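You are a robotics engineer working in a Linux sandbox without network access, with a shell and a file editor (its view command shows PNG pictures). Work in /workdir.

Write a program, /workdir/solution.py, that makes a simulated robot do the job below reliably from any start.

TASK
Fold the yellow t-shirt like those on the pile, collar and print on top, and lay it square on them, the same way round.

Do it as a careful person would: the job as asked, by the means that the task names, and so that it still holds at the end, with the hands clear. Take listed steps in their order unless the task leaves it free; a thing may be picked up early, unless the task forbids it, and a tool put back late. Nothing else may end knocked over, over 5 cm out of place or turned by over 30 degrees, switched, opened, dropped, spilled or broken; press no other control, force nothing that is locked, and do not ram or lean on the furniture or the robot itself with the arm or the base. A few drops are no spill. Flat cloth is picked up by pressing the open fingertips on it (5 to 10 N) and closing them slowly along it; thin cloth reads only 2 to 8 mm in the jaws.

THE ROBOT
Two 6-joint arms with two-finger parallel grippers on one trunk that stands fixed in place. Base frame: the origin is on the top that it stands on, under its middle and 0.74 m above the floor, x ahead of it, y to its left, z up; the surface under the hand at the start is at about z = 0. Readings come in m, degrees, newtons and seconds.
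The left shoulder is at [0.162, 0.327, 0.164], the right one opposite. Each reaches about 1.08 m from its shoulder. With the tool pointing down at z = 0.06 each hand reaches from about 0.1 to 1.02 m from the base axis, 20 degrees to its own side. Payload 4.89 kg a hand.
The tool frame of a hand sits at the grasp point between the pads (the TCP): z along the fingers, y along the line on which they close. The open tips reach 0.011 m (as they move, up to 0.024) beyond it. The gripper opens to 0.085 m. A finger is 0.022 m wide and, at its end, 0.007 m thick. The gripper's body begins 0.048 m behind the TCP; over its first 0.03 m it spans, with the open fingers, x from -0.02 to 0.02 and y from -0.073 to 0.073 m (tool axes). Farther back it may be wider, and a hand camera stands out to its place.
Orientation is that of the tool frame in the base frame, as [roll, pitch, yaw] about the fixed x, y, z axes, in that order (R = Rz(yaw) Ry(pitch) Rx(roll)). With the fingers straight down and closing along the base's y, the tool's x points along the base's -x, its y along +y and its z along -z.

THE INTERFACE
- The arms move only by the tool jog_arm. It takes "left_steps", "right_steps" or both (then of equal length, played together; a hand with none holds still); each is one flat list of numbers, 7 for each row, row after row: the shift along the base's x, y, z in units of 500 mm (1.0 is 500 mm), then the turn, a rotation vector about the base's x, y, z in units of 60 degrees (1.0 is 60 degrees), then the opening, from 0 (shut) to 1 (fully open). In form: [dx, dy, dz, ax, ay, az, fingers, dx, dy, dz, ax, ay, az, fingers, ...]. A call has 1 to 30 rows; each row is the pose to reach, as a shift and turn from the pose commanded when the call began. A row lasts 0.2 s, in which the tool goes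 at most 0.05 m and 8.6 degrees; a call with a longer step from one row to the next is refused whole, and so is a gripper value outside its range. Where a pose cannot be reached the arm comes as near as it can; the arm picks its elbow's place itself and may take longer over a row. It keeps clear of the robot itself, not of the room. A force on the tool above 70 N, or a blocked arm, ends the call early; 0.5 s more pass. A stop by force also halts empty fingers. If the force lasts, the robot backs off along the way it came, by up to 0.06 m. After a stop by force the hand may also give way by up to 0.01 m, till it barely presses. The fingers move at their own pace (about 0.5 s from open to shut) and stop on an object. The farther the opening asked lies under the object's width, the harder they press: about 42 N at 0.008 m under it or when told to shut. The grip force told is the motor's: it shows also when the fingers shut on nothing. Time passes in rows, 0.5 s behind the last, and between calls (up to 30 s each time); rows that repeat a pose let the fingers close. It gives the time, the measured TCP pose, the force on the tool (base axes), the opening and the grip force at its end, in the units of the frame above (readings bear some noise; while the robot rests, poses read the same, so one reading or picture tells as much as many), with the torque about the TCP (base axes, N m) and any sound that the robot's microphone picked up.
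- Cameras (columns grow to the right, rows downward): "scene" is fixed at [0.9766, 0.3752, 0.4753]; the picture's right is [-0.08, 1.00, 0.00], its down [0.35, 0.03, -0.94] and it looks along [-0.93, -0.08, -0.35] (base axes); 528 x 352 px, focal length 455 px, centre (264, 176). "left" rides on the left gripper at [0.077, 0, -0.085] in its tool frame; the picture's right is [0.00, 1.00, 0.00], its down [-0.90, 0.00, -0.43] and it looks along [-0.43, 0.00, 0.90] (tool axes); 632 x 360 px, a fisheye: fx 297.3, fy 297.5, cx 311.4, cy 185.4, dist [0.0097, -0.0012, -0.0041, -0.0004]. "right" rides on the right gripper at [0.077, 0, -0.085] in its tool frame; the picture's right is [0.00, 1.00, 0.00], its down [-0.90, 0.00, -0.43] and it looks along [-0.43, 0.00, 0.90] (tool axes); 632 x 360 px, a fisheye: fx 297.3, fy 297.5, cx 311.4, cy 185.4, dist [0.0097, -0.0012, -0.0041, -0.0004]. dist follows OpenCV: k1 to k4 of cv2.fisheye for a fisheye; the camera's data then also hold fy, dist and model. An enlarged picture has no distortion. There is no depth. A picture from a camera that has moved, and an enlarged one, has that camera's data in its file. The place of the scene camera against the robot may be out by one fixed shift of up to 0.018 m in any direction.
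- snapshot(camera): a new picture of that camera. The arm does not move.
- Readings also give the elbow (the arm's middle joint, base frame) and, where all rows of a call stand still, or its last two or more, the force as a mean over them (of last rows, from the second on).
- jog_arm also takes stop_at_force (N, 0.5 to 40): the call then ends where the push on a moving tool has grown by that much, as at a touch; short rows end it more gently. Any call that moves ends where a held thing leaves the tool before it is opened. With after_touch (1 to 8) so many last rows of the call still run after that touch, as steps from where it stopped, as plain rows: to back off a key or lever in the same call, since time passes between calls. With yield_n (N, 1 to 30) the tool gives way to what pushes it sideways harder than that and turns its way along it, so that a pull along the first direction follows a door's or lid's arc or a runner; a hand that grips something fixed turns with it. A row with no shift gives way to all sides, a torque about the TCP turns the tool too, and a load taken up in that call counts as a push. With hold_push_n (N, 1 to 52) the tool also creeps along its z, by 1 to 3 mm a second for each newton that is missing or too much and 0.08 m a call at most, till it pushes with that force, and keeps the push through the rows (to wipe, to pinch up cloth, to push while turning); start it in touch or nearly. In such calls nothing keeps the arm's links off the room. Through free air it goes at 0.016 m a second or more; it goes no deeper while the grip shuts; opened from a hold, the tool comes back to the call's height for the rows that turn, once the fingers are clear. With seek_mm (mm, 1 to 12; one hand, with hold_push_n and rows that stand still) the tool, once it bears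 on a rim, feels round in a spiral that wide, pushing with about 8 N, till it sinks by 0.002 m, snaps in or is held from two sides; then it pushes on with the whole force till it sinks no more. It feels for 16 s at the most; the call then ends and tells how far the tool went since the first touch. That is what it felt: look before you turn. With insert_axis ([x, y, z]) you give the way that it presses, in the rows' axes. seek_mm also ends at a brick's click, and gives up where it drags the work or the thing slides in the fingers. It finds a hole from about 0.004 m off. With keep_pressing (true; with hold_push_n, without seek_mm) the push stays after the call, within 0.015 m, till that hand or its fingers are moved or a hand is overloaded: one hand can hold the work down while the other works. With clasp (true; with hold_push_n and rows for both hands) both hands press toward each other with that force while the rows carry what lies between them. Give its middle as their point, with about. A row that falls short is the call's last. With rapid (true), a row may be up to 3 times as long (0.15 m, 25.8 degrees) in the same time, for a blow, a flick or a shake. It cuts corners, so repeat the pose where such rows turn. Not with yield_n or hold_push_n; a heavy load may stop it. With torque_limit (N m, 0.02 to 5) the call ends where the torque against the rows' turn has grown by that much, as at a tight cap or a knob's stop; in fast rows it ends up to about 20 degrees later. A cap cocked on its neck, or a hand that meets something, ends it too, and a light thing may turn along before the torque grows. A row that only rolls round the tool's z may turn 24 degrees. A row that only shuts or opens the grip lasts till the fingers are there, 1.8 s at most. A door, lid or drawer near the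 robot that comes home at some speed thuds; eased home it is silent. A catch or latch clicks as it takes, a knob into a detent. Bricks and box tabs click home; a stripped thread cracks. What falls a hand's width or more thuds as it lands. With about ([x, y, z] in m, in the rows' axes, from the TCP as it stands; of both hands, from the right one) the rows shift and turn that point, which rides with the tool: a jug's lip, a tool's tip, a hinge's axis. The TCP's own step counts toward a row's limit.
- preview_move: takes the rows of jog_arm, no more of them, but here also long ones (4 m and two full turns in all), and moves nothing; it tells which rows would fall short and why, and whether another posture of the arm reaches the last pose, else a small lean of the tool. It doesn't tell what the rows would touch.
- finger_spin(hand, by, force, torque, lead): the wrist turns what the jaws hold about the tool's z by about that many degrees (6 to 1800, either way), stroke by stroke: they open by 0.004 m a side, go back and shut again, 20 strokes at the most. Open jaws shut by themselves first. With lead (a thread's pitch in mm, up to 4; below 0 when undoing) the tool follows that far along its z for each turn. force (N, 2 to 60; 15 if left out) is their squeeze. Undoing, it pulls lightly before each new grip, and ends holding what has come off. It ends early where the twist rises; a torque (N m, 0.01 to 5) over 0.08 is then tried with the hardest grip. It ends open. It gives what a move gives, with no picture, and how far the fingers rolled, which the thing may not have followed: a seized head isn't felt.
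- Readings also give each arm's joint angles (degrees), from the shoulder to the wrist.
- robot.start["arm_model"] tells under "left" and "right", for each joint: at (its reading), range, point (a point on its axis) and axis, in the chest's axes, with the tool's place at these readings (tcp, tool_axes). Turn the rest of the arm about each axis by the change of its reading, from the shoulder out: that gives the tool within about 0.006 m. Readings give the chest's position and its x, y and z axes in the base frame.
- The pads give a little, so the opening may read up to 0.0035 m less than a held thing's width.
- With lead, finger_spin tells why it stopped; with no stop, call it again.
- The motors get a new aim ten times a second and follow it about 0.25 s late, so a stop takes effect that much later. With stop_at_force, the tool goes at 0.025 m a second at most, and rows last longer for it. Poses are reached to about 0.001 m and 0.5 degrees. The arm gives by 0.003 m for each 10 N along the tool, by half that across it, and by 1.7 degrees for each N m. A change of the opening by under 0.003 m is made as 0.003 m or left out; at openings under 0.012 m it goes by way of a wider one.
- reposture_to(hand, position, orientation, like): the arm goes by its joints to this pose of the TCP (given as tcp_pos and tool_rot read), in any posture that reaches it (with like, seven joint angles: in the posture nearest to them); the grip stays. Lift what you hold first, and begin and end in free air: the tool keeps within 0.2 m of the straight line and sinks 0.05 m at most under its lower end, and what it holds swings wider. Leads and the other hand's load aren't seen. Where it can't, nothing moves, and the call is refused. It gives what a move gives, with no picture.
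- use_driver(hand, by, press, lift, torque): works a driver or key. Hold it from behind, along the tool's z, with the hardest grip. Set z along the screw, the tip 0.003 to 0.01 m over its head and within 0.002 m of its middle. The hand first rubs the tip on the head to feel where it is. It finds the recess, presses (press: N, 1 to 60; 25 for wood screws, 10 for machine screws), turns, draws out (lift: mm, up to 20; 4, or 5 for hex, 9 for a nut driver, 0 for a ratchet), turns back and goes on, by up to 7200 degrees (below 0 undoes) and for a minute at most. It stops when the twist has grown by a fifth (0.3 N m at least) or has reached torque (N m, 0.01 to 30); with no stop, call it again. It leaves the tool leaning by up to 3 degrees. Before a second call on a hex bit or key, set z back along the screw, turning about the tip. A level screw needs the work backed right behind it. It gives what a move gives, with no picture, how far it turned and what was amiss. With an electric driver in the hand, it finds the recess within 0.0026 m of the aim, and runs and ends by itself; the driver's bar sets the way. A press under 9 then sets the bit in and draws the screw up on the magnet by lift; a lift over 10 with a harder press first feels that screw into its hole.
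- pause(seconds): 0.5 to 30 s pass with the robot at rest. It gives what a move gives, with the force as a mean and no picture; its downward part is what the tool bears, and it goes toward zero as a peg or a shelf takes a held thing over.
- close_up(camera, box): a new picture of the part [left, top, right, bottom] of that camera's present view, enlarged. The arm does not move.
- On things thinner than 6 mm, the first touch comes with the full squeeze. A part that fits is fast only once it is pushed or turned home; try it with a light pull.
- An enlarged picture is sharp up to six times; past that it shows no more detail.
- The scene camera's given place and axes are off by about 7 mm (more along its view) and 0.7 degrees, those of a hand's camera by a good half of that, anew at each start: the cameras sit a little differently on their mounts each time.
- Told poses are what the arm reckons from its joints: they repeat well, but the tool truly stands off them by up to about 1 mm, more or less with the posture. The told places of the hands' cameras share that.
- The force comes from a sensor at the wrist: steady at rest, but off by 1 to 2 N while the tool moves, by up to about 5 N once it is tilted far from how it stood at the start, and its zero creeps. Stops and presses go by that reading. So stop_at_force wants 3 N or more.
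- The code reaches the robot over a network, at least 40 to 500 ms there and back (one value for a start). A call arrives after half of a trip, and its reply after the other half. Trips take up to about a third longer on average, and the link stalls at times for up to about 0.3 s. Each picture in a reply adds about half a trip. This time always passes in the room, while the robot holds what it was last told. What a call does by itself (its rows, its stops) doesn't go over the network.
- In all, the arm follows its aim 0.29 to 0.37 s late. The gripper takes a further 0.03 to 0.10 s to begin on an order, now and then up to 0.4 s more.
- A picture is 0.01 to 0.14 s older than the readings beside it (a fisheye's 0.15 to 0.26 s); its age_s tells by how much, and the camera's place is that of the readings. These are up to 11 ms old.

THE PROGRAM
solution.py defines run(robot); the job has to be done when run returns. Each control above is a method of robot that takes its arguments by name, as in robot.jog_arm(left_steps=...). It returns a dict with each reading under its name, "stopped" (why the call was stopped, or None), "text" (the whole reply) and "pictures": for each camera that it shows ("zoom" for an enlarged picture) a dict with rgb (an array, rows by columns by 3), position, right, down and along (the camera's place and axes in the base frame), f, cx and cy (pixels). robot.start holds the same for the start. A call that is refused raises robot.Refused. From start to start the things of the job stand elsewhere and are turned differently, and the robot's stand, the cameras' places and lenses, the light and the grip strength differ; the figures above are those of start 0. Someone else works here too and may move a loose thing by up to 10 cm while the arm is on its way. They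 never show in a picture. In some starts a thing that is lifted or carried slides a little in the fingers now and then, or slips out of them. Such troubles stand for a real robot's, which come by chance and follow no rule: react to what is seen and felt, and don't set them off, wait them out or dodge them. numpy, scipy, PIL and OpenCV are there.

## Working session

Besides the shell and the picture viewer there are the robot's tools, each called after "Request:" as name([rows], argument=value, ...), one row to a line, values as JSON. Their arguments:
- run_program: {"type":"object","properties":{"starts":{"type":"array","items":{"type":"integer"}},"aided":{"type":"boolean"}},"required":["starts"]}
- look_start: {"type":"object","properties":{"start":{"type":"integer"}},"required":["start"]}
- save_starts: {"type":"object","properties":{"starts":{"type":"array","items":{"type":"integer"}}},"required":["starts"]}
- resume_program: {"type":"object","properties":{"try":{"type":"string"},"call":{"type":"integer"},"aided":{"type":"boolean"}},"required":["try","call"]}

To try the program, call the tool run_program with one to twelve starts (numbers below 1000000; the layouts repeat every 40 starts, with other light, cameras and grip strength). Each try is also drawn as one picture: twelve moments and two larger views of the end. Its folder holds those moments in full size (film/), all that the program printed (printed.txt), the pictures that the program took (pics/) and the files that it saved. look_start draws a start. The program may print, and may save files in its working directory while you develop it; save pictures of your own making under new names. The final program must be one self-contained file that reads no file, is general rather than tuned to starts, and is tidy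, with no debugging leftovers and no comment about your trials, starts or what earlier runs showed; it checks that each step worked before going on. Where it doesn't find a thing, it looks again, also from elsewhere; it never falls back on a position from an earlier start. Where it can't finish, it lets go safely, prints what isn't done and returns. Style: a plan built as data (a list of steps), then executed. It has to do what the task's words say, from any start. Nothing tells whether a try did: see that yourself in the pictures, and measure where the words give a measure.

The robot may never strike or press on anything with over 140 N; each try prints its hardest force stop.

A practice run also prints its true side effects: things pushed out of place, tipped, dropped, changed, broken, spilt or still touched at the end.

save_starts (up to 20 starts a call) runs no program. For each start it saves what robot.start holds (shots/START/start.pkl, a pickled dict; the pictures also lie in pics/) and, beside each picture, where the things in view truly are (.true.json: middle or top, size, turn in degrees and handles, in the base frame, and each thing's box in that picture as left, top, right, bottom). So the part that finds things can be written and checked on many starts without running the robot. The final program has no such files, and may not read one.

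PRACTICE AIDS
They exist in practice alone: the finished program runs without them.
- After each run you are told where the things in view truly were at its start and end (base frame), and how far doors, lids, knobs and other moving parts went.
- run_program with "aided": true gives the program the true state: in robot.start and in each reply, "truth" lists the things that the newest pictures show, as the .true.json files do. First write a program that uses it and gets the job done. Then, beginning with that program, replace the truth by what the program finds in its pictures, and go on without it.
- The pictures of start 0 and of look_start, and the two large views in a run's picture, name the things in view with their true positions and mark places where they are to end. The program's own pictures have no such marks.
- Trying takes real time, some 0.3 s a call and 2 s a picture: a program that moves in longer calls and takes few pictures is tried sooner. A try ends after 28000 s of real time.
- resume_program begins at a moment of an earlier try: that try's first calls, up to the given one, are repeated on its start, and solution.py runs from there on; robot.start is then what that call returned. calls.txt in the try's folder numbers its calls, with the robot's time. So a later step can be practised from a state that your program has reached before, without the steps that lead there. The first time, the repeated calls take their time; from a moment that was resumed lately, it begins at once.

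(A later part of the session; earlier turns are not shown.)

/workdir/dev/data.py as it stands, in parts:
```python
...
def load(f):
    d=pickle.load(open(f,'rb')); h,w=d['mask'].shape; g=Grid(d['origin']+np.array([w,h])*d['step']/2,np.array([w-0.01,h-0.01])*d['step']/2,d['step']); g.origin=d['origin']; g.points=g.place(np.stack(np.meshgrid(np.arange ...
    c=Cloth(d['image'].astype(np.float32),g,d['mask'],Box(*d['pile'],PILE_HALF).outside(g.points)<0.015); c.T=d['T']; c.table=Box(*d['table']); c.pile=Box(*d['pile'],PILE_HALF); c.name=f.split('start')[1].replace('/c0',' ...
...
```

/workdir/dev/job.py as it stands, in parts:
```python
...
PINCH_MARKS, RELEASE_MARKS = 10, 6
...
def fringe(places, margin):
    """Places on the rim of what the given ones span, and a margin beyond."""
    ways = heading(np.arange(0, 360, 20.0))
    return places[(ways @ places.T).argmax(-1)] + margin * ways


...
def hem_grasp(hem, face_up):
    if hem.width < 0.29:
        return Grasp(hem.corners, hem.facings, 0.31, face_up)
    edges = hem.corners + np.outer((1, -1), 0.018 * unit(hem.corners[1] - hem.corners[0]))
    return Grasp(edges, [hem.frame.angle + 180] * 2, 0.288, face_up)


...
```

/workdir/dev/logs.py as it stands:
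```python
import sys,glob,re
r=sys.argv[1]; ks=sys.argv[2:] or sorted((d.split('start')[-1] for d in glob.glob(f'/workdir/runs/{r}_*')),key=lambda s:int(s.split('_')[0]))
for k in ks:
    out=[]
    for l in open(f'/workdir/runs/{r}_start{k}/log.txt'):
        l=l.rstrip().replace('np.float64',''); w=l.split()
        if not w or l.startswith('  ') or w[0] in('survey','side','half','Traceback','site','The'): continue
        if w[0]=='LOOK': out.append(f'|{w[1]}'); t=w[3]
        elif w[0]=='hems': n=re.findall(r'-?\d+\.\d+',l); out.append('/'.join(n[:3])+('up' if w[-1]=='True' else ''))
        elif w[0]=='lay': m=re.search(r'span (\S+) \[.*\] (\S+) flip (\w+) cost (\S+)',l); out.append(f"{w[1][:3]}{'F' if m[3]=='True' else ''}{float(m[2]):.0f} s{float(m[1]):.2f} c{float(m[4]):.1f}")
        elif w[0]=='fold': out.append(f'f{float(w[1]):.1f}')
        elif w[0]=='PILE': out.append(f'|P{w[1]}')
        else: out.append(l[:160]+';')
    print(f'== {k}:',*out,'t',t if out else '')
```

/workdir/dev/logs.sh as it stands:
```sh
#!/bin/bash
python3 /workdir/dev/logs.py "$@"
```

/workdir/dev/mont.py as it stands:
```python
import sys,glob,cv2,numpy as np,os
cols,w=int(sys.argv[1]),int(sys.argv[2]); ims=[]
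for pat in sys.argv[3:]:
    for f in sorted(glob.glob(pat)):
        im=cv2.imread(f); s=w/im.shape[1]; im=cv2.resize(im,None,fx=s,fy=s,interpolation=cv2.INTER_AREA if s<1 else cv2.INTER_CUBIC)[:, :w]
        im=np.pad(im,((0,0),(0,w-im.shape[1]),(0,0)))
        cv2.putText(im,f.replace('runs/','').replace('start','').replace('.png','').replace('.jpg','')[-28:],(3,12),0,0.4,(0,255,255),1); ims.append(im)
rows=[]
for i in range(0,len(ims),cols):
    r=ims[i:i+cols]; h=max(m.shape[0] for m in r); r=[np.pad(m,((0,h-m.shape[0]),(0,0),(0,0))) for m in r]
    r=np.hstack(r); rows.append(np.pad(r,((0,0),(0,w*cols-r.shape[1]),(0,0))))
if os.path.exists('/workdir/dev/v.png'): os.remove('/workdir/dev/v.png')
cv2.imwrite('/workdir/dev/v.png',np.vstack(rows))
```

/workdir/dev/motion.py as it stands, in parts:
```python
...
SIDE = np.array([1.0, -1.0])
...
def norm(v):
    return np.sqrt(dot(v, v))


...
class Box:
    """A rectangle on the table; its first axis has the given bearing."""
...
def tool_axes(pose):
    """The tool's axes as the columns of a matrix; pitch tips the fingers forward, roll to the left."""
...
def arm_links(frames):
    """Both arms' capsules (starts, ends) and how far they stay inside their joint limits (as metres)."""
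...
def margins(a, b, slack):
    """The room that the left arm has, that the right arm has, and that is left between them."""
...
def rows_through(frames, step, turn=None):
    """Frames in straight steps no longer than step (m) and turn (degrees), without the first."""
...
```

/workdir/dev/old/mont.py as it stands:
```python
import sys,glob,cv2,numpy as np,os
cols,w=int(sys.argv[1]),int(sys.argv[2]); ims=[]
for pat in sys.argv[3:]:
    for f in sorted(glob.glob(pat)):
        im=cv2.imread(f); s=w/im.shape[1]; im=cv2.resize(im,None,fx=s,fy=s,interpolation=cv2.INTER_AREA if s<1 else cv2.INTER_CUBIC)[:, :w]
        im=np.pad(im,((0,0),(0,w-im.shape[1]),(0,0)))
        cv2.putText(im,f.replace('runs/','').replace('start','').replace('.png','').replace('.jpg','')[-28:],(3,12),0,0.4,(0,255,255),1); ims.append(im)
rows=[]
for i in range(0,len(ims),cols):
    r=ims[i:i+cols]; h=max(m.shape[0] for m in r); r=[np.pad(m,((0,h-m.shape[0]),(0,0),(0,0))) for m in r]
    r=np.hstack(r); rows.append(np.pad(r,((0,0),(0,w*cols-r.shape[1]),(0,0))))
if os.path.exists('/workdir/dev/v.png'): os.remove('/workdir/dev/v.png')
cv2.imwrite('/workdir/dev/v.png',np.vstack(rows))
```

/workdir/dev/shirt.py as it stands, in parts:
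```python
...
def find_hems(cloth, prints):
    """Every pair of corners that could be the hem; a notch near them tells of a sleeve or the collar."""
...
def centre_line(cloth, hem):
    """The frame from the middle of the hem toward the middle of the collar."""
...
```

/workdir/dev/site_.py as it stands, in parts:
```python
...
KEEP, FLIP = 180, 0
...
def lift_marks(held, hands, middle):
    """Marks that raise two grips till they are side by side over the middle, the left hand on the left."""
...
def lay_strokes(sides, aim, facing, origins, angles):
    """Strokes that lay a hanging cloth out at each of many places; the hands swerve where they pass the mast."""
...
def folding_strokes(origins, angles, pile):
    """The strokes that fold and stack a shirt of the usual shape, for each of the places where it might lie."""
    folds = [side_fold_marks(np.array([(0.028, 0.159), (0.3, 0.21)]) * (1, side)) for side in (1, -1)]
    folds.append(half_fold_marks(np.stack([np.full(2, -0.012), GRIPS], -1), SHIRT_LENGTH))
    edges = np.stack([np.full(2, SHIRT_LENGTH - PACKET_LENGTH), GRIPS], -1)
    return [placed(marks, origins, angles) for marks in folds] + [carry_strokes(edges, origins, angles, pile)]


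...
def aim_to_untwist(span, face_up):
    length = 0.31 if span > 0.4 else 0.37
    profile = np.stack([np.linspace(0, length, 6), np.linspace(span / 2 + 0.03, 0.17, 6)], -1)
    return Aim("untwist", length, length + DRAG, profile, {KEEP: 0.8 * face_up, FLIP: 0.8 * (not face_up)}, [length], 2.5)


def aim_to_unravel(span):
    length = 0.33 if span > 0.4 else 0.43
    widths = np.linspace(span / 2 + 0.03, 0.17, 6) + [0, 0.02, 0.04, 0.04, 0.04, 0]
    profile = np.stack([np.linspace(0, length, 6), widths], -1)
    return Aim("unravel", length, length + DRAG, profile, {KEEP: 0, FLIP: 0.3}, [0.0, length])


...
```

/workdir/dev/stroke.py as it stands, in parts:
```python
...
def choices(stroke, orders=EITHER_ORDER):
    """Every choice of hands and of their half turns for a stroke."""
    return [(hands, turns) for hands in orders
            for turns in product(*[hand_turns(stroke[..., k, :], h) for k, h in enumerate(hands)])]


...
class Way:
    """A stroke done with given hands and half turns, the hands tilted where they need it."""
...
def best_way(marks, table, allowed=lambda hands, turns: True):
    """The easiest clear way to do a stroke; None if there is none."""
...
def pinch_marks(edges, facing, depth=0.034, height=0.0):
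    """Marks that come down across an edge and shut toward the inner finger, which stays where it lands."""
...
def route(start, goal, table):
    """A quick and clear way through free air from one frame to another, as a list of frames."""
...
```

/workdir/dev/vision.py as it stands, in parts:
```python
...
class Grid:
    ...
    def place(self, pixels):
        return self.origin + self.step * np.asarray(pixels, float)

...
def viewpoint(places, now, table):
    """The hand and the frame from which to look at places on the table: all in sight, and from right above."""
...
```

```bash
cd /workdir; for s in 682 623 663 630 670 619 659 621 622; do bash dev/logs.sh 038 $s | cut -c1-1500; done; grep -h -A14 Traceback runs/038_start{682,623}/log.txt | cut -c1-200
```

```text
== 682: |1 0.44/0.2/0.27 unr22 s0.30 c14.2 |2 0.72/0.61/0.297 ope-75 s0.29 c8.9 |3 0.74/0.5/0.234 unr135 s0.47 c8.8 SHORT ['left hand out of reach, approached as far as the arm can: row 1 (row 1: the arm would meet the other arm; short by 0.03 m and 2.0 degrees)']; BLOCKED a hand fell short; |4 0.31/0.25/0.267 unr-30 s0.50 c9.6 SHORT ['right hand out of reach, approached as far as the arm can: row 1 (row 1: the arm would meet the other arm; short by 0.02 m and 4.0 degrees)']; Could not spread the shirt out on its face: a hand fell short.; SHORT ['right hand out of reach, approached as far as the arm can: row 1 (row 1: the arm would meet the other arm; short by 0.023 m and 4.0 degrees)']; Could not spread the shirt out on its face: a hand fell short.; SHORT ['right hand out of reach, approached as far as the arm can: row 1 (row 1: the arm would meet the other arm; short by 0.023 m and 4.0 degrees)']; Could not spread the shirt out on its face: a hand fell short.; SHORT ['right hand out of reach, approached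 as far as the arm can: row 1 (row 1: the arm would meet the other arm; short by 0.021 m and 4.0 degrees)']; Could not spread the shirt out on its face: a hand fell short.; SHORT ['right hand out of reach, approached as far as the arm can: row 1 (row 1: the arm would meet the other arm; short by 0.02 m and 4.0 degrees)']; Could not spread the shirt out on its face: a hand fell short.; SHORT ['right hand out of reach, approached as far as the arm can: row 1 (row 1: the arm wou
== 623: |1 0.42/0.22/0.205 unr-68 s0.29 c12.3 |2 0.66/0.54/0.293 unrF-45 s0.48 c8.5 |3 0.62/0.28/0.306up unrF-45 s0.47 c8.5 |4 0.66/0.83/0.312 ope128 s0.29 c7.0 |5 0.92/1.02/0.319 unt-75 s0.36 c6.3 SHORT ['right hand out of reach, approached as far as the arm can: row 1 (row 1: the arm would meet the other arm; short by 0.075 m and 4.0 degrees)']; Could not spread the shirt out on its face: a hand fell short.; SHORT ['right hand out of reach, approached as far as the arm can: row 1 (row 1: the arm would meet the other arm; short by 0.079 m and 5.0 degrees)']; Could not spread the shirt out on its face: a hand fell short.; SHORT ['right hand out of reach, approached as far as the arm can: row 1 (row 1: the arm would meet the other arm; short by 0.075 m and 4.0 degrees)']; Could not spread the shirt out on its face: a hand fell short.; SHORT ['right hand out of reach, approached as far as the arm can: row 1 (row 1: the arm would meet the other arm; short by 0.076 m and 4.0 degrees)']; Could not spread the shirt out on its face: a hand fell short.; SHORT ['right hand out of reach, approached as far as the arm can: row 1 (row 1: the arm would meet the other arm; short by 0.074 m and 4.0 degrees)']; Could not spread the shirt out on its face: a hand fell short.; SHORT ['right hand out of reach, approached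 as far as the arm can: row 1 (row 1: the arm would meet the other arm; short by 0.076 m and 4.0 degrees)']; Could not spread the shirt out on its face: a hand fell short.; SHORT 
== 663: |1 0.43/0.22/0.204 unrF165 s0.29 c13.6 |2 0.64/0.43/0.301up unr-38 s0.46 c7.5 |3 0.7/0.84/0.304 ope128 s0.29 c7.1 |4 0.91/1.0/0.318 tur158 s0.29 c1.4 |5 0.52/1.07/0.316 fol-68 s0.29 c11.9 |6 0.93/0.93/0.32 f0.1 |7 f0.1 |8 f2.1 |9  [ 0.083  0.081  0.08   0.079  0.078  0.078  0.077  0.078]] [0.199 0.198]; |P10 f1.1 |P11 inspect [ 0.001 -0.001] [0.006 0.004] [0.005 0.01 ] 3.942; t 257.8
== 630: |1 0.43/0.25/0.208 unrF172 s0.29 c12.2 BLOCKED an arm was stopped; |2 0.38/0.15/0.209 BLOCKED there is no room to lay the shirt out; |3 0.54/0.35/0.222 unr-45 s0.44 c6.4 |4 0.44/0.52/0.302 unr-45 s0.44 c6.4 |5 0.49/0.55/0.306 ope120 s0.29 c8.1 |6 0.88/0.94/0.315 tur158 s0.29 c1.9 |7 0.53/1.01/0.31 fol-75 s0.29 c11.3 |8 0.91/0.83/0.317 f0.1 |9 f0.1 |10 f2.3 |11  [ 0.093  0.092  0.093  0.095  0.094  0.095  0.096  0.095]] [0.196 0.199]; |P12 f1.1 |P13 inspect [0.015 0.01 ] [0.005 0.004] [ 0.003 -0.017] -8.726; t 350.3
== 670: |1 0.43/0.25/0.206 unr-38 s0.29 c12.7 |2 0.7/0.56/0.316 ope120 s0.29 c7.9 |3 0.59/0.38/0.3 unrF-30 s0.47 c8.4 |4 0.64/0.75/0.316 ope120 s0.29 c7.9 |5 0.93/1.05/0.316 tur158 s0.29 c1.4 |6 0.52/1.12/0.318 fol-75 s0.29 c11.3 |7 0.94/0.85/0.317 f0.1 |8 f0.1 |9 Could not fold its right side in: the fold is not where it belongs.; |10  BLOCKED an arm was stopped; |11 0.17/0.01/0.204 unrF-165 s0.39 c13.7 |12 0.62/0.41/0.233 unrF-30 s0.49 c8.8 |13 0.58/0.63/0.302 SHORT ['left hand out of reach, approached as far as the arm can: row 9 (row 9: the arm would meet the other arm; short by 0.023 m and 4.0 degrees)', 'right han; BLOCKED an arm was stopped; |14 0.57/0.63/0.304 ope120 s0.29 c7.9 |15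 0.76/0.44/0.314 unrF-30 s0.44 c7.5 |16 0.49/0.39/0.307 unrF-30 s0.46 c8.4 RuntimeError: time cap; t 447.5
== 619: |1 0.25/0.08/0.271 unr142 s0.30 c1.3 |2 0.89/0.86/0.279 SHORT ["right hand out of reach, approached as far as the arm can: row 10 (row 10: the arm would meet the robot's body; short by 0.015 m and 4.0 degrees)"]; BLOCKED a hand fell short; |3 0.89/0.86/0.278 unr-142 s0.42 c1.3 |4 0.62/0.8/0.308 ope45 s0.29 c1.2 |5 0.94/1.03/0.309 unt128 s0.34 c0.9 |6 0.9/0.93/0.313 fol38 s0.29 c3.7 |7 0.94/1.05/0.318 f0.1 |8 f0.1 |9 f1.9 |10  [ 0.085  0.084  0.083  0.083  0.084  0.082  0.082  0.081]] [0.206 0.212]; |P11 f0.5 |P12 inspect [-0.001  0.012] [0.007 0.006] [ 0.008 -0.028] -5.807; Could not check that it lies square: the print is off the middle of the pile.; unr158 s0.12 c1.2 |13 0.3/0.27/0.173up unr142 s0.29 c1.4 |14 0.64/0.54/0.173 unr52 s0.44 c0.9 |15 0.57/0.65/0.302 ope30 s0.29 c1.6 |16 0.79/0.97/0.318 unt128 s0.42 c0.9 RuntimeError: time cap; t 430.5
== 659: |1 0.26/0.08/0.27 unr45 s0.29 c1.3 |2 0.9/0.85/0.273 ope135 s0.31 c2.2 |3 0.93/1.01/0.315 unt52 s0.37 c2.9 |4 0.89/0.92/0.311 fol-8 s0.29 c4.7 |5 0.92/1.02/0.32 f0.0 |6 f0.5 |7 f0.4 |8  [ 0.084  0.084  0.084  0.084  0.084  0.084  0.084  0.086]] [0.202 0.199]; |P9 f0.9 |P10 inspect [0.008 0.023] [0.007 0.01 ] [ 0.012 -0.015] -2.08; Could not check that it lies square: the shirt lies past the pile's edge.; unr158 s0.12 c1.3 |11 0.37/0.12/0.177up unr142 s0.31 c1.5 |12 0.59/0.61/0.241 ope38 s0.24 c1.7 |13 0.84/0.92/0.277 unt128 s0.38 c0.9 |14 0.91/0.92/0.308 fol38 s0.29 c4.1 |15 0.94/1.04/0.304 f0.0 |16 f0.0 |17 f1.6 RuntimeError: time cap; t 442.1
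== 621: |1 0.32/0.18/0.218 unr-105 s0.28 c3.6 |2 0.89/0.85/0.264 ope-105 s0.29 c1.3 |3 0.93/1.02/0.303 unt-120 s0.33 c1.4 |4 0.89/0.92/0.303 fol-45 s0.29 c4.3 |5 0.87/0.68/0.274 unt-128 s0.28 c1.3 |6 0.9/0.71/0.309 fol-45 s0.29 c4.3 |7 0.92/1.03/0.32 f0.1 |8 f0.1 |9 f2.0 |10  [ 0.084  0.083  0.084  0.084  0.084  0.083  0.082  0.082]] [0.219 0.221]; |P11 f0.4 |P12 inspect [0.004 0.001] [0.005 0.002] [ 0.003 -0.007] 0.214; t 269.7
== 622: |1 0.28/0.22/0.208 unr52 s0.30 c9.7 |2 0.82/0.72/0.225 ope-22 s0.23 c2.2 |3 0.89/0.91/0.246 unt172 s0.34 c4.3 |4 0.85/0.88/0.308 fol-22 s0.29 c4.7 |5 0.93/1.03/0.313 f0.0 |6 f0.5 |7 f0.8 |8  [ 0.089  0.089  0.089  0.089  0.088  0.087  0.086  0.086]] [0.201 0.204]; |P9 f0.1 |P10 inspect [0.011 0.015] [0.007 0.006] [ 0.027 -0.003] -0.477; t 216.2
```

```bash
cd /workdir; sed -n '128,140p' runs/038_start642/log.txt | cut -c1-420; wc -l runs/038_start642/log.txt; sed -n '125,136p' runs/038_start642/calls.txt; tail -2 runs/038_start642/calls.txt; echo; grep -B7 -m1 SHORT runs/038_start682/log.txt | cut -c1-260; echo; grep -A12 "lay unravel (.*-30" runs/038_start682/log.txt | cut -c1-260; echo; grep -B8 -A6 -m1 SHORT runs/038_start623/log.txt | cut -c1-260
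```

```text
hems [(np.float64(0.93), np.float64(0.84), np.float64(0.317)), (np.float64(0.76), np.float64(0.64), np.float64(0.27))] False
  [2198s t=398.7] l:[0.012, 0.186, 0.065] F[1.2, -0.1, -1.9] w0.0329 g0.1 r:[0.293, 0.26, 0.063] F[-0.3, 0.2, 0.4] w0.0335 g0.1 
  [2208s t=401.1] l:[0.017, 0.171, 0.028] F[0.9, 2.3, 5.7] w0.0059 g2.5 r:[0.297, 0.244, 0.026] F[-0.2, 1.7, 5.1] w0.0047 g3.7 
  [2223s t=403.6] l:[0.017, 0.171, 0.029] F[1.2, 0.2, -1.3] w0.0031 g28.9 r:[0.297, 0.245, 0.027] F[-0.5, -0.5, 0.6] w0.0037 g29.0 
131 runs/038_start642/log.txt
125 403.6 s jog_arm
124 401.1 s jog_arm
125 403.6 s jog_arm

  [929s t=140.2] l:[0.306, 0.267, 0.063] F[-0.7, -0.6, -0.3] w0.0328 g0.1 r:[0.233, -0.137, 0.063] F[0.3, -0.3, 0.3] w0.0328 g0.0 
  [947s t=142.6] l:[0.296, 0.256, 0.027] F[0.9, 3.0, 9.5] w0.0023 g35.1 r:[0.218, -0.137, 0.026] F[1.8, -0.6, 6.2] w0.0029 g31.4 
  [975s t=146.2] l:[0.242, 0.121, 0.554] F[0.3, -0.2, -0.8] w0.0023 g34.5 r:[0.24, -0.282, 0.554] F[0.3, 0.1, -0.5] w0.0029 g30.8 
  [992s t=148.9] l:[0.243, 0.163, 0.553] F[0.1, -1.6, -1.0] w0.0023 g35.1 r:[0.24, -0.324, 0.554] F[0.3, 2.1, 0.0] w0.0029 g31.4 stopped in row 11 (left hand): the force on the tool changed by as much as was asked; the 
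lay unravel (1, 0) span 0.473 [0.5   0.035] 135.0 flip False cost 8.835 pick 0.04 way 0.731
  [1026s t=153.5] l:[0.379, 0.502, 0.506] F[-1.1, -1.0, -1.8] w0.0023 g34.6 r:[0.047, 0.157, 0.503] F[2.9, -0.8, -0.2] w0.0029 g30.4 
  [1033s t=154.5] l:[0.382, 0.499, 0.495] F[-1.2, 0.0, -1.7] w0.0023 g34.8 r:[0.056, 0.148, 0.464] F[2.6, -0.4, -0.2] w0.0029 g30.9  left hand out of reach, approached as far as the arm can: row 1 (row 1: the arm would meet the other arm; short by 0.03 m and 2
SHORT ['left hand out of reach, approached as far as the arm can: row 1 (row 1: the arm would meet the other arm; short by 0.03 m and 2.0 degrees)']

lay unravel (0, 1) span 0.503 [0.26  0.215] -30.0 flip False cost 9.599 pick 0.053 way 1.106
  [1252s t=190.2] l:[0.746, 0.225, 0.503] F[-1.2, -2.1, -0.5] w0.0023 g32.8 r:[0.496, -0.21, 0.505] F[-0.1, 1.4, 0.0] w0.0029 g36.0 
  [1288s t=194.4] l:[0.393, 0.432, 0.032] F[-1.1, -3.0, 1.1] w0.0023 g32.9 r:[0.15, -0.004, 0.035] F[0.8, 0.9, 0.8] w0.0029 g35.9 
  [1299s t=196.5] l:[0.362, 0.455, 0.156] F[0.0, -0.8, 0.2] w0.0237 g0.1 r:[0.114, 0.016, 0.155] F[-0.5, -0.6, 0.2] w0.0241 g0.1 
  [1301s t=198.2] l:[0.382, 0.453, 0.194] F[-0.2, -0.5, -0.6] w0.0296 g0.1 r:[0.146, 0.021, 0.213] F[-1.1, -0.4, -0.2] w0.0341 g0.1  right hand out of reach, approached as far as the arm can: row 1 (row 1: the arm would meet the other arm; short by 0.02 m and 
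SHORT ['right hand out of reach, approached as far as the arm can: row 1 (row 1: the arm would meet the other arm; short by 0.02 m and 4.0 degrees)']
Could not spread the shirt out on its face: a hand fell short.
  [1303s t=200.0] l:[0.362, 0.456, 0.158] F[0.0, -0.2, 0.0] w0.0237 g0.2 r:[0.113, 0.017, 0.155] F[-0.7, -0.7, 0.3] w0.0244 g0.1 
  [1305s t=201.7] l:[0.382, 0.454, 0.195] F[-0.5, -0.4, -0.1] w0.0289 g0.1 r:[0.143, 0.021, 0.21] F[-0.9, -0.4, 0.0] w0.0345 g0.1  right hand out of reach, approached as far as the arm can: row 1 (row 1: the arm would meet the other arm; short by 0.023 m and 4
SHORT ['right hand out of reach, approached as far as the arm can: row 1 (row 1: the arm would meet the other arm; short by 0.023 m and 4.0 degrees)']
Could not spread the shirt out on its face: a hand fell short.
  [1307s t=203.0] l:[0.362, 0.456, 0.157] F[0.3, 0.0, 0.2] w0.0237 g0.1 r:[0.114, 0.017, 0.155] F[-0.3, -0.6, 0.3] w0.0241 g0.1 
  [1308s t=203.9] l:[0.381, 0.454, 0.194] F[0.4, -0.6, -0.3] w0.0289 g0.1 r:[0.143, 0.022, 0.21] F[-0.7, -0.6, 0.0] w0.0341 g0.1  right hand out of reach, approached as far as the arm can: row 1 (row 1: the arm would meet the other arm; short by 0.023 m and 4.

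  [1211s t=198.5] l:[0.359, 0.258, 0.027] F[-0.5, 3.0, 9.3] w0.0029 g28.7 r:[0.101, 0.084, 0.028] F[-2.5, 0.5, 7.7] w0.0029 g34.7 
  [1245s t=203.0] l:[0.24, 0.08, 0.554] F[0.7, 0.0, -0.2] w0.0029 g27.8 r:[0.24, -0.24, 0.553] F[-0.3, 0.6, -0.4] w0.0029 g35.0 
  [1260s t=205.5] l:[0.24, 0.108, 0.553] F[0.4, -2.6, -0.4] w0.0029 g27.4 r:[0.241, -0.268, 0.554] F[-0.2, 2.6, -0.5] w0.0029 g35.2 stopped in row 8 (left hand): the force on the tool changed by as much as was asked; the c
lay untwist (1, 0) span 0.364 [0.155 0.335] -75.0 flip False cost 6.266 pick 1.724 way 1.757
  [1292s t=210.9] l:[0.45, -0.062, 0.504] F[-0.7, 0.0, -0.1] w0.0029 g27.5 r:[0.101, -0.156, 0.505] F[1.0, -0.3, -0.2] w0.0029 g35.3 
  [1328s t=216.4] l:[0.336, 0.379, 0.033] F[0.3, -0.8, 0.8] w0.0029 g27.5 r:[-0.016, 0.269, 0.033] F[1.4, -0.3, 0.0] w0.0029 g34.6 
  [1347s t=219.3] l:[0.34, 0.414, 0.156] F[0.4, 0.7, 0.2] w0.0235 g0.1 r:[-0.026, 0.307, 0.155] F[0.1, 0.1, -0.6] w0.024 g0.1 
  [1362s t=222.2] l:[0.329, 0.442, 0.16] F[0.3, 0.3, 0.4] w0.0235 g0.1 r:[-0.012, 0.287, 0.164] F[0.3, 0.9, 0.0] w0.0341 g0.0  right hand out of reach, approached as far as the arm can: row 1 (row 1: the arm would meet the other arm; short by 0.075 m and 4.0 d
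SHORT ['right hand out of reach, approached as far as the arm can: row 1 (row 1: the arm would meet the other arm; short by 0.075 m and 4.0 degrees)']
Could not spread the shirt out on its face: a hand fell short.
  [1372s t=224.2] l:[0.339, 0.413, 0.156] F[0.2, 0.8, 0.7] w0.0235 g0.1 r:[-0.026, 0.308, 0.154] F[0.7, -0.3, 0.2] w0.024 g0.1 
  [1387s t=227.1] l:[0.33, 0.441, 0.159] F[0.7, 0.3, 0.4] w0.0235 g0.1 r:[-0.013, 0.29, 0.163] F[-0.2, 0.3, -0.1] w0.0341 g0.2  right hand out of reach, approached as far as the arm can: row 1 (row 1: the arm would meet the other arm; short by 0.079 m and 5.0 
SHORT ['right hand out of reach, approached as far as the arm can: row 1 (row 1: the arm would meet the other arm; short by 0.079 m and 5.0 degrees)']
Could not spread the shirt out on its face: a hand fell short.
  [1397s t=229.0] l:[0.339, 0.414, 0.156] F[0.4, 1.2, 0.6] w0.0235 g0.0 r:[-0.027, 0.307, 0.154] F[0.4, -0.2, -0.2] w0.024 g0.0 
```

```bash
cd /workdir; grep -B4 "BLOCKED" runs/038_start{630,670}/log.txt | cut -c19-330; python3 dev/mont.py 8 236 'runs/038_start642/c*.jpg' 'runs/038_start630/c*.jpg' 'runs/038_start670/c*.jpg' 'runs/038_start663/c*.jpg'; cp dev/v.png dev/v2.png; python3 dev/mont.py 2 800 runs/038_start623/film/11* runs/038_start682/film/11* 
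```

```text
log.txt-  [360s t=55.2] l:[0.25, 0.047, 0.554] F[0.7, 0.6, 0.1] w0.0029 g20.6 r:[0.25, -0.167, 0.553] F[0.0, 0.1, -0.3] w0.0032 g20.9 
log.txt-  [379s t=58.1] l:[0.251, 0.092, 0.553] F[0.3, -2.6, -0.9] w0.0029 g21.2 r:[0.251, -0.212, 0.554] F[0.1, 2.4, -0.5] w0.0032 g20.8 stopped in row 12 (right hand): the force on the tool changed by as much as was asked; the
log.txt-lay unravel (1, 0) span 0.291 [ 0.29 -0.01] 172.5 flip True cost 12.168 pick 0.105 way 3.241
log.txt-  [438s t=65.0] l:[-0.22, 0.197, 0.553] F[-0.3, 0.1, 0.3] w0.0023 g21.1 r:[-0.245, -0.087, 0.553] F[0.3, -0.3, 0.4] w0.0 g17.4 stopped in row 16 (right hand): the held thing left the tool; the commanded pose is now th
log.txt:BLOCKED an arm was stopped

log.txt-  [582s t=89.3] l:[0.158, 0.177, 0.033] F[-6.6, 4.4, 29.9] w0.0072 g5.2 r:[0.3, 0.08, 0.029] F[2.8, -2.0, 10.6] w0.0032 g21.1 
log.txt-  [604s t=90.6] l:[0.159, 0.177, 0.033] F[-6.1, 3.1, 29.7] w0.0052 g14.5 r:[0.3, 0.08, 0.029] F[2.9, -2.2, 10.5] w0.0032 g20.5 
log.txt-  [662s t=96.1] l:[0.252, 0.028, 0.554] F[-0.1, -0.9, 0.0] w0.0049 g13.4 r:[0.25, -0.148, 0.554] F[-0.4, 0.0, -0.6] w0.0032 g21.1 
log.txt-  [705s t=101.2] l:[0.252, 0.13, 0.554] F[0.1, -2.7, -0.1] w0.0049 g13.7 r:[0.25, -0.25, 0.554] F[-0.3, 2.7, 0.3] w0.0035 g20.9 stopped in row 23 (left hand): the force on the tool changed by as much as was asked; the 
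log.txt:BLOCKED there is no room to lay the shirt out

log.txt-hems [] False
log.txt-  [1519s t=275.3] l:[0.104, 0.198, 0.065] F[0.7, 0.0, -0.3] w0.0329 g0.0 r:[0.328, -0.161, 0.063] F[-0.3, 0.6, 0.6] w0.0332 g0.0 
log.txt-  [1535s t=277.6] l:[0.118, 0.192, 0.028] F[-1.8, 1.2, 9.5] w0.0025 g24.9 r:[0.323, -0.147, 0.026] F[0.6, -0.9, 5.4] w0.0012 g15.8 
log.txt-  [1565s t=281.4] l:[0.224, 0.152, 0.495] F[0.3, 0.3, -1.3] w0.0025 g24.8 r:[0.267, -0.239, 0.493] F[-0.1, 1.0, -0.7] w0.0 g9.0 stopped in row 16 (right hand): the held thing left the tool; the commanded pose is now th
log.txt:BLOCKED an arm was stopped

log.txt-hems [(np.float64(0.58), np.float64(0.63), np.float64(0.302)), (np.float64(0.42), np.float64(0.41), np.float64(0.232))] False
log.txt-  [2001s t=376.2] l:[0.457, 0.256, 0.389] F[0.3, 0.4, 0.0] w0.0657 g0.1 r:[0.274, 0.089, 0.314] F[0.2, 1.5, 0.3] w0.0477 g0.0 
log.txt-  [2004s t=378.6] l:[0.349, -0.046, 0.137] F[0.2, 0.8, -0.8] w0.0325 g0.1 r:[0.208, 0.181, 0.135] F[0.5, 0.5, 0.9] w0.0335 g0.0 stopped in row 10 (left hand): the arm was blocked (arm near the other arm); the commanded left hand out of reach, approached as far as the arm can: row 9 (row 9: the arm would
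log.txt-SHORT ['left hand out of reach, approached as far as the arm can: row 9 (row 9: the arm would meet the other arm; short by 0.023 m and 4.0 degrees)', 'right hand out of reach, approached as far as the arm can: row 9 (row 9: the arm would meet the other arm; short by 0.028 m and 11.0 degrees)']
log.txt:BLOCKED an arm was stopped
```

View /workdir/dev/v2.png

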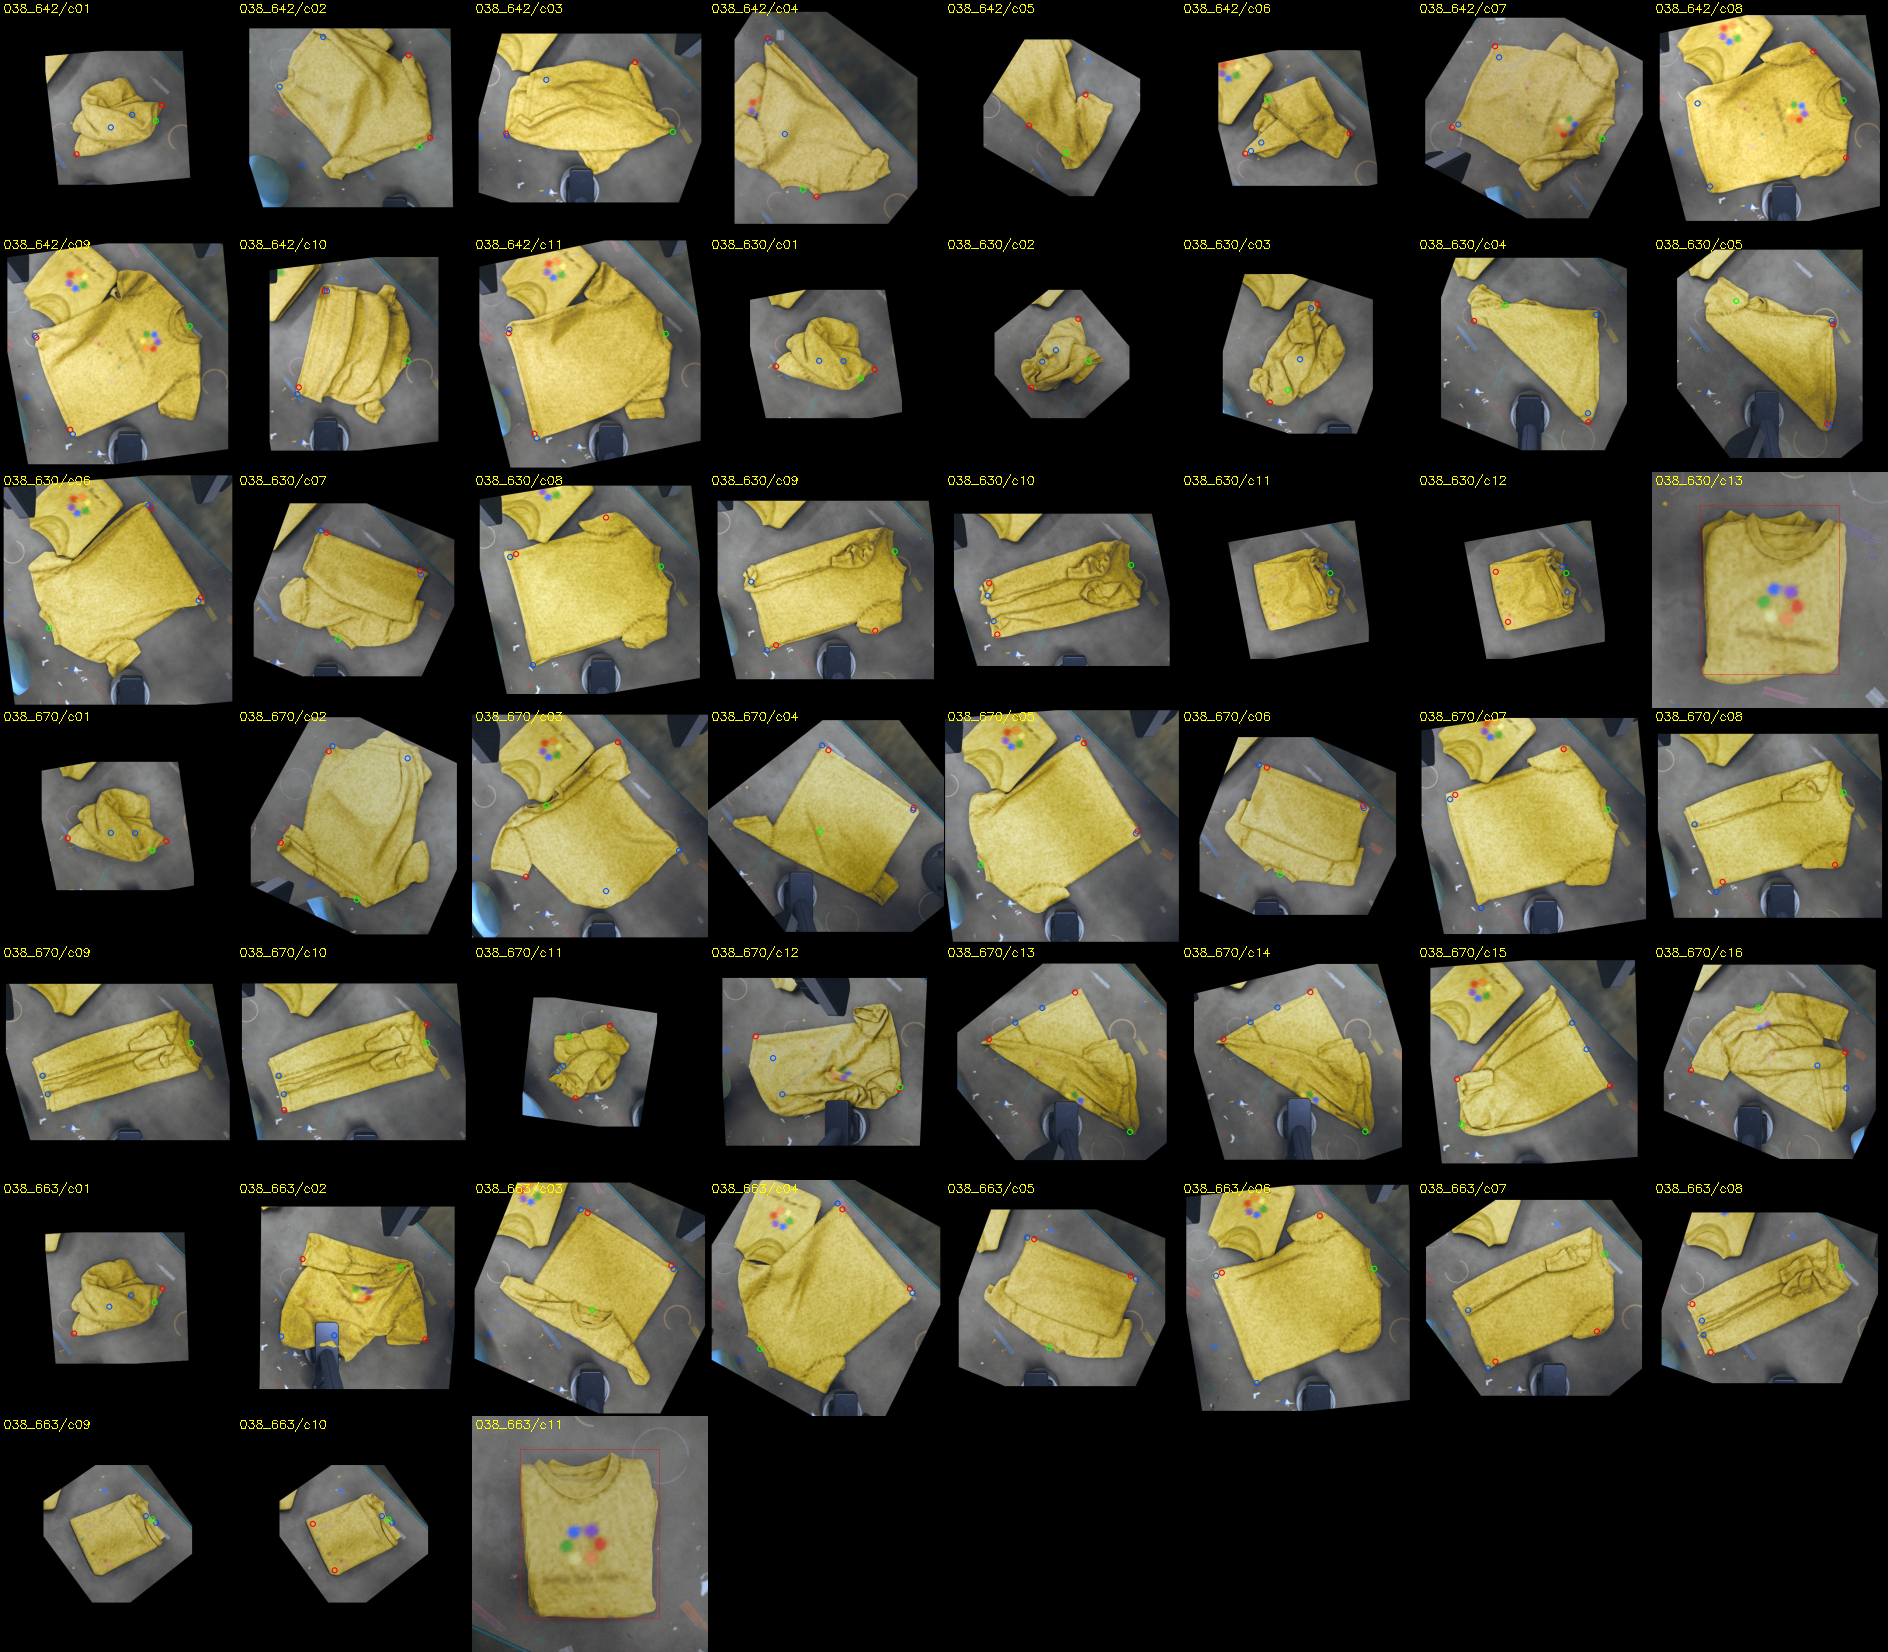

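View /workdir/dev/v.png

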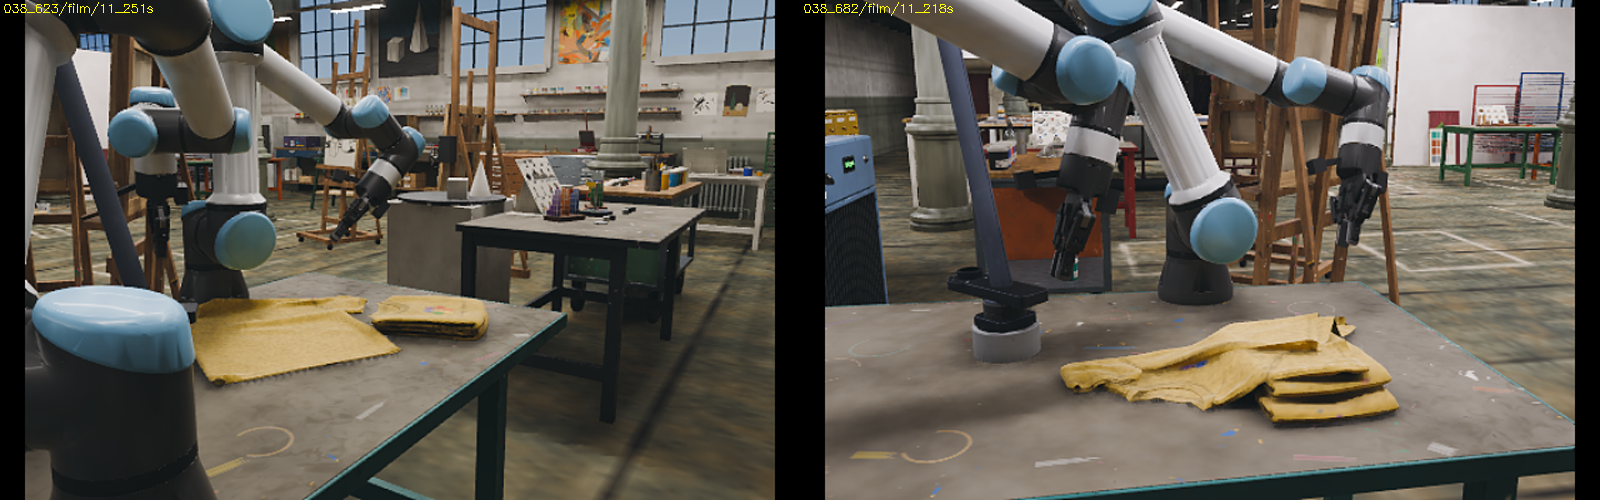

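```bash
cd /workdir/dev; grep "^side" -A1 ../runs/038_start670/log.txt | cut -c1-200; cat > t35.py <<'E'
from data import *
import time
def true_turns(r):
    A=tool_axes(r); R=A[1:]@np.swapaxes(A[:-1],-1,-2); return np.degrees(Rotation.from_matrix(R.reshape(-1,3,3)).magnitude()).reshape(-1,2)
c=load('/workdir/runs/038_start642/c11.pkl'); tb=c.table
H=sorted(find_hems(c,[]),key=lambda h:-h.likeness); g=hem_grasp(H[0],False); fr=centre_line(c,H[0]); print(fr.centre,fr.angle)
print([(lambda w:w and round(w.cost,1))(best_way(s[0],tb)) for s in folding_strokes(fr.centre[None],np.array([fr.angle]),c.pile)])
marks=pinch_marks(g.edges,g.facings,0.028,0)
st=np.array(marks+lift_marks(marks[-1],(1,0),np.array([0.23,-0.09])))
for h,t in choices(st,[(1,0)]):
    w=Way(st,h,t,tb); r=rows_through(w.frames[PINCH_MARKS-1:],0.048); print(t,round(w.cost,1),w.frames[9,:,:3].ravel(),'max true turn',true_turns(r).max())
# the two crossed-arm endings
for name,hands,span,o,a,aim,end in (('682',(0,1),0.503,(0.26,0.215),-30,aim_to_unravel(0.503),[(0.362,0.455,0.156),(0.114,0.016,0.155)]),('623',(1,0),0.364,(0.155,0.335),-75,aim_to_untwist(0.364,False),[(0.34,0.414,0.156),(-0.026,0.307,0.155)])):
    tb=load(f'/workdir/runs/038_start{name}/c04.pkl').table
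    s=lay_strokes(np.array([span/2,-span/2])*SIDE[hands[0]],aim,KEEP,np.array([o]),np.array([a]))[0]
    for h,t in choices(s,[hands]):
        w=Way(s,h,t,tb); f=w.frames[-1]
        if w.clear:
            goal=viewpoint(fringe(Box(o,a).place(np.concatenate([aim.profile,aim.profile*(1,-1)])),0.03),f,tb)[1]; r=rows_through([f,*route(f,goal,tb)],0.04)
            print(name,t,round(w.cost,1),'off',norm(f[:,:3]-end).round(3),f[:,3:6].round().ravel(),'margins',margins(*arm_links(f)),'route',margins(*arm_links(r)).min(0),margins(*arm_links(r[:3]))[:,2])
E
export OMP_NUM_THREADS=1; time python3 t35.py; cd ..; python3 dev/mont.py 6 315 runs/038_start619/c{07,09,10,12}.jpg runs/038_start659/c{08,10}.jpg
```

```text
side [0.085 0.087 0.09  0.093 0.095 0.097 0.097 0.098 0.099 0.098 0.098 0.098 0.097 0.097 0.097 0.097 0.098]
fold 0.139 0.018 (0, 1)
--
side [0.078 0.077 0.075 0.075 0.076 0.076 0.076 0.076 0.076 0.075 0.074 0.074 0.073 0.074 0.075 0.075 0.075]
Could not fold its right side in: the fold is not where it belongs.
[0.154 0.235] -69.43969360282
[np.float64(0.1), np.float64(0.2), np.float64(2.6), np.float64(0.9)]
(np.float64(0.0), np.float64(-180.0)) 3.6 [0.017 0.171 0.026 0.297 0.243 0.024] max true turn 7.719650775328197
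(np.float64(0.0), np.float64(0.0)) 3.8 [0.017 0.171 0.026 0.297 0.243 0.024] max true turn 9.947766957173265
(np.float64(180.0), np.float64(-180.0)) 104.2 [0.016 0.171 0.026 0.297 0.243 0.024] max true turn 7.83504149879767
(np.float64(180.0), np.float64(0.0)) 3.8 [0.016 0.171 0.026 0.297 0.243 0.024] max true turn 7.776089089999106
682 (np.float64(-180.0), np.float64(-180.0)) 1.8 off [0.008 0.01 ] [-120.    2.    8. -110.    6.  -20.] margins [0.019 0.015 0.092] route [0.026 0.026 0.037] [0.081 0.072 0.064]
682 (np.float64(-180.0), np.float64(0.0)) 1.3 off [0.008 0.002] [-120.    1.    8.   60.  -18.   -9.] margins [0.018 0.016 0.017] route [0.032 0.021 0.017] [0.017 0.02  0.026]
682 (np.float64(0.0), np.float64(-180.0)) 1.8 off [0.004 0.009] [  59.  -10.  -24. -111.   10.  -20.] margins [0.028 0.015 0.079] route [0.029 0.025 0.012] [0.068 0.057 0.048]
682 (np.float64(0.0), np.float64(0.0)) 1.2 off [0.001 0.001] [ 56. -18. -19.  60. -18.  -7.] margins [0.049 0.02  0.015] route [0.051 0.011 0.013] [0.013 0.016 0.021]
623 (np.float64(0.0), np.float64(0.0)) 2.1 off [0.001 0.001] [  6. -43. -19.  15.   0.  12.] margins [0.101 0.029 0.014] route [ 0.058 -0.006 -0.001] [ 0.004 -0.001  0.004]
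623 (np.float64(180.0), np.float64(0.0)) 2.2 off [0.018 0.003] [  5.  -7. -50. 180.  -1. -19.] margins [0.048 0.018 0.013] route [ 0.058 -0.018  0.002] [0.002 0.005 0.011]
real	0m11.687s
user	0m11.093s
sys	0m0.218s
```

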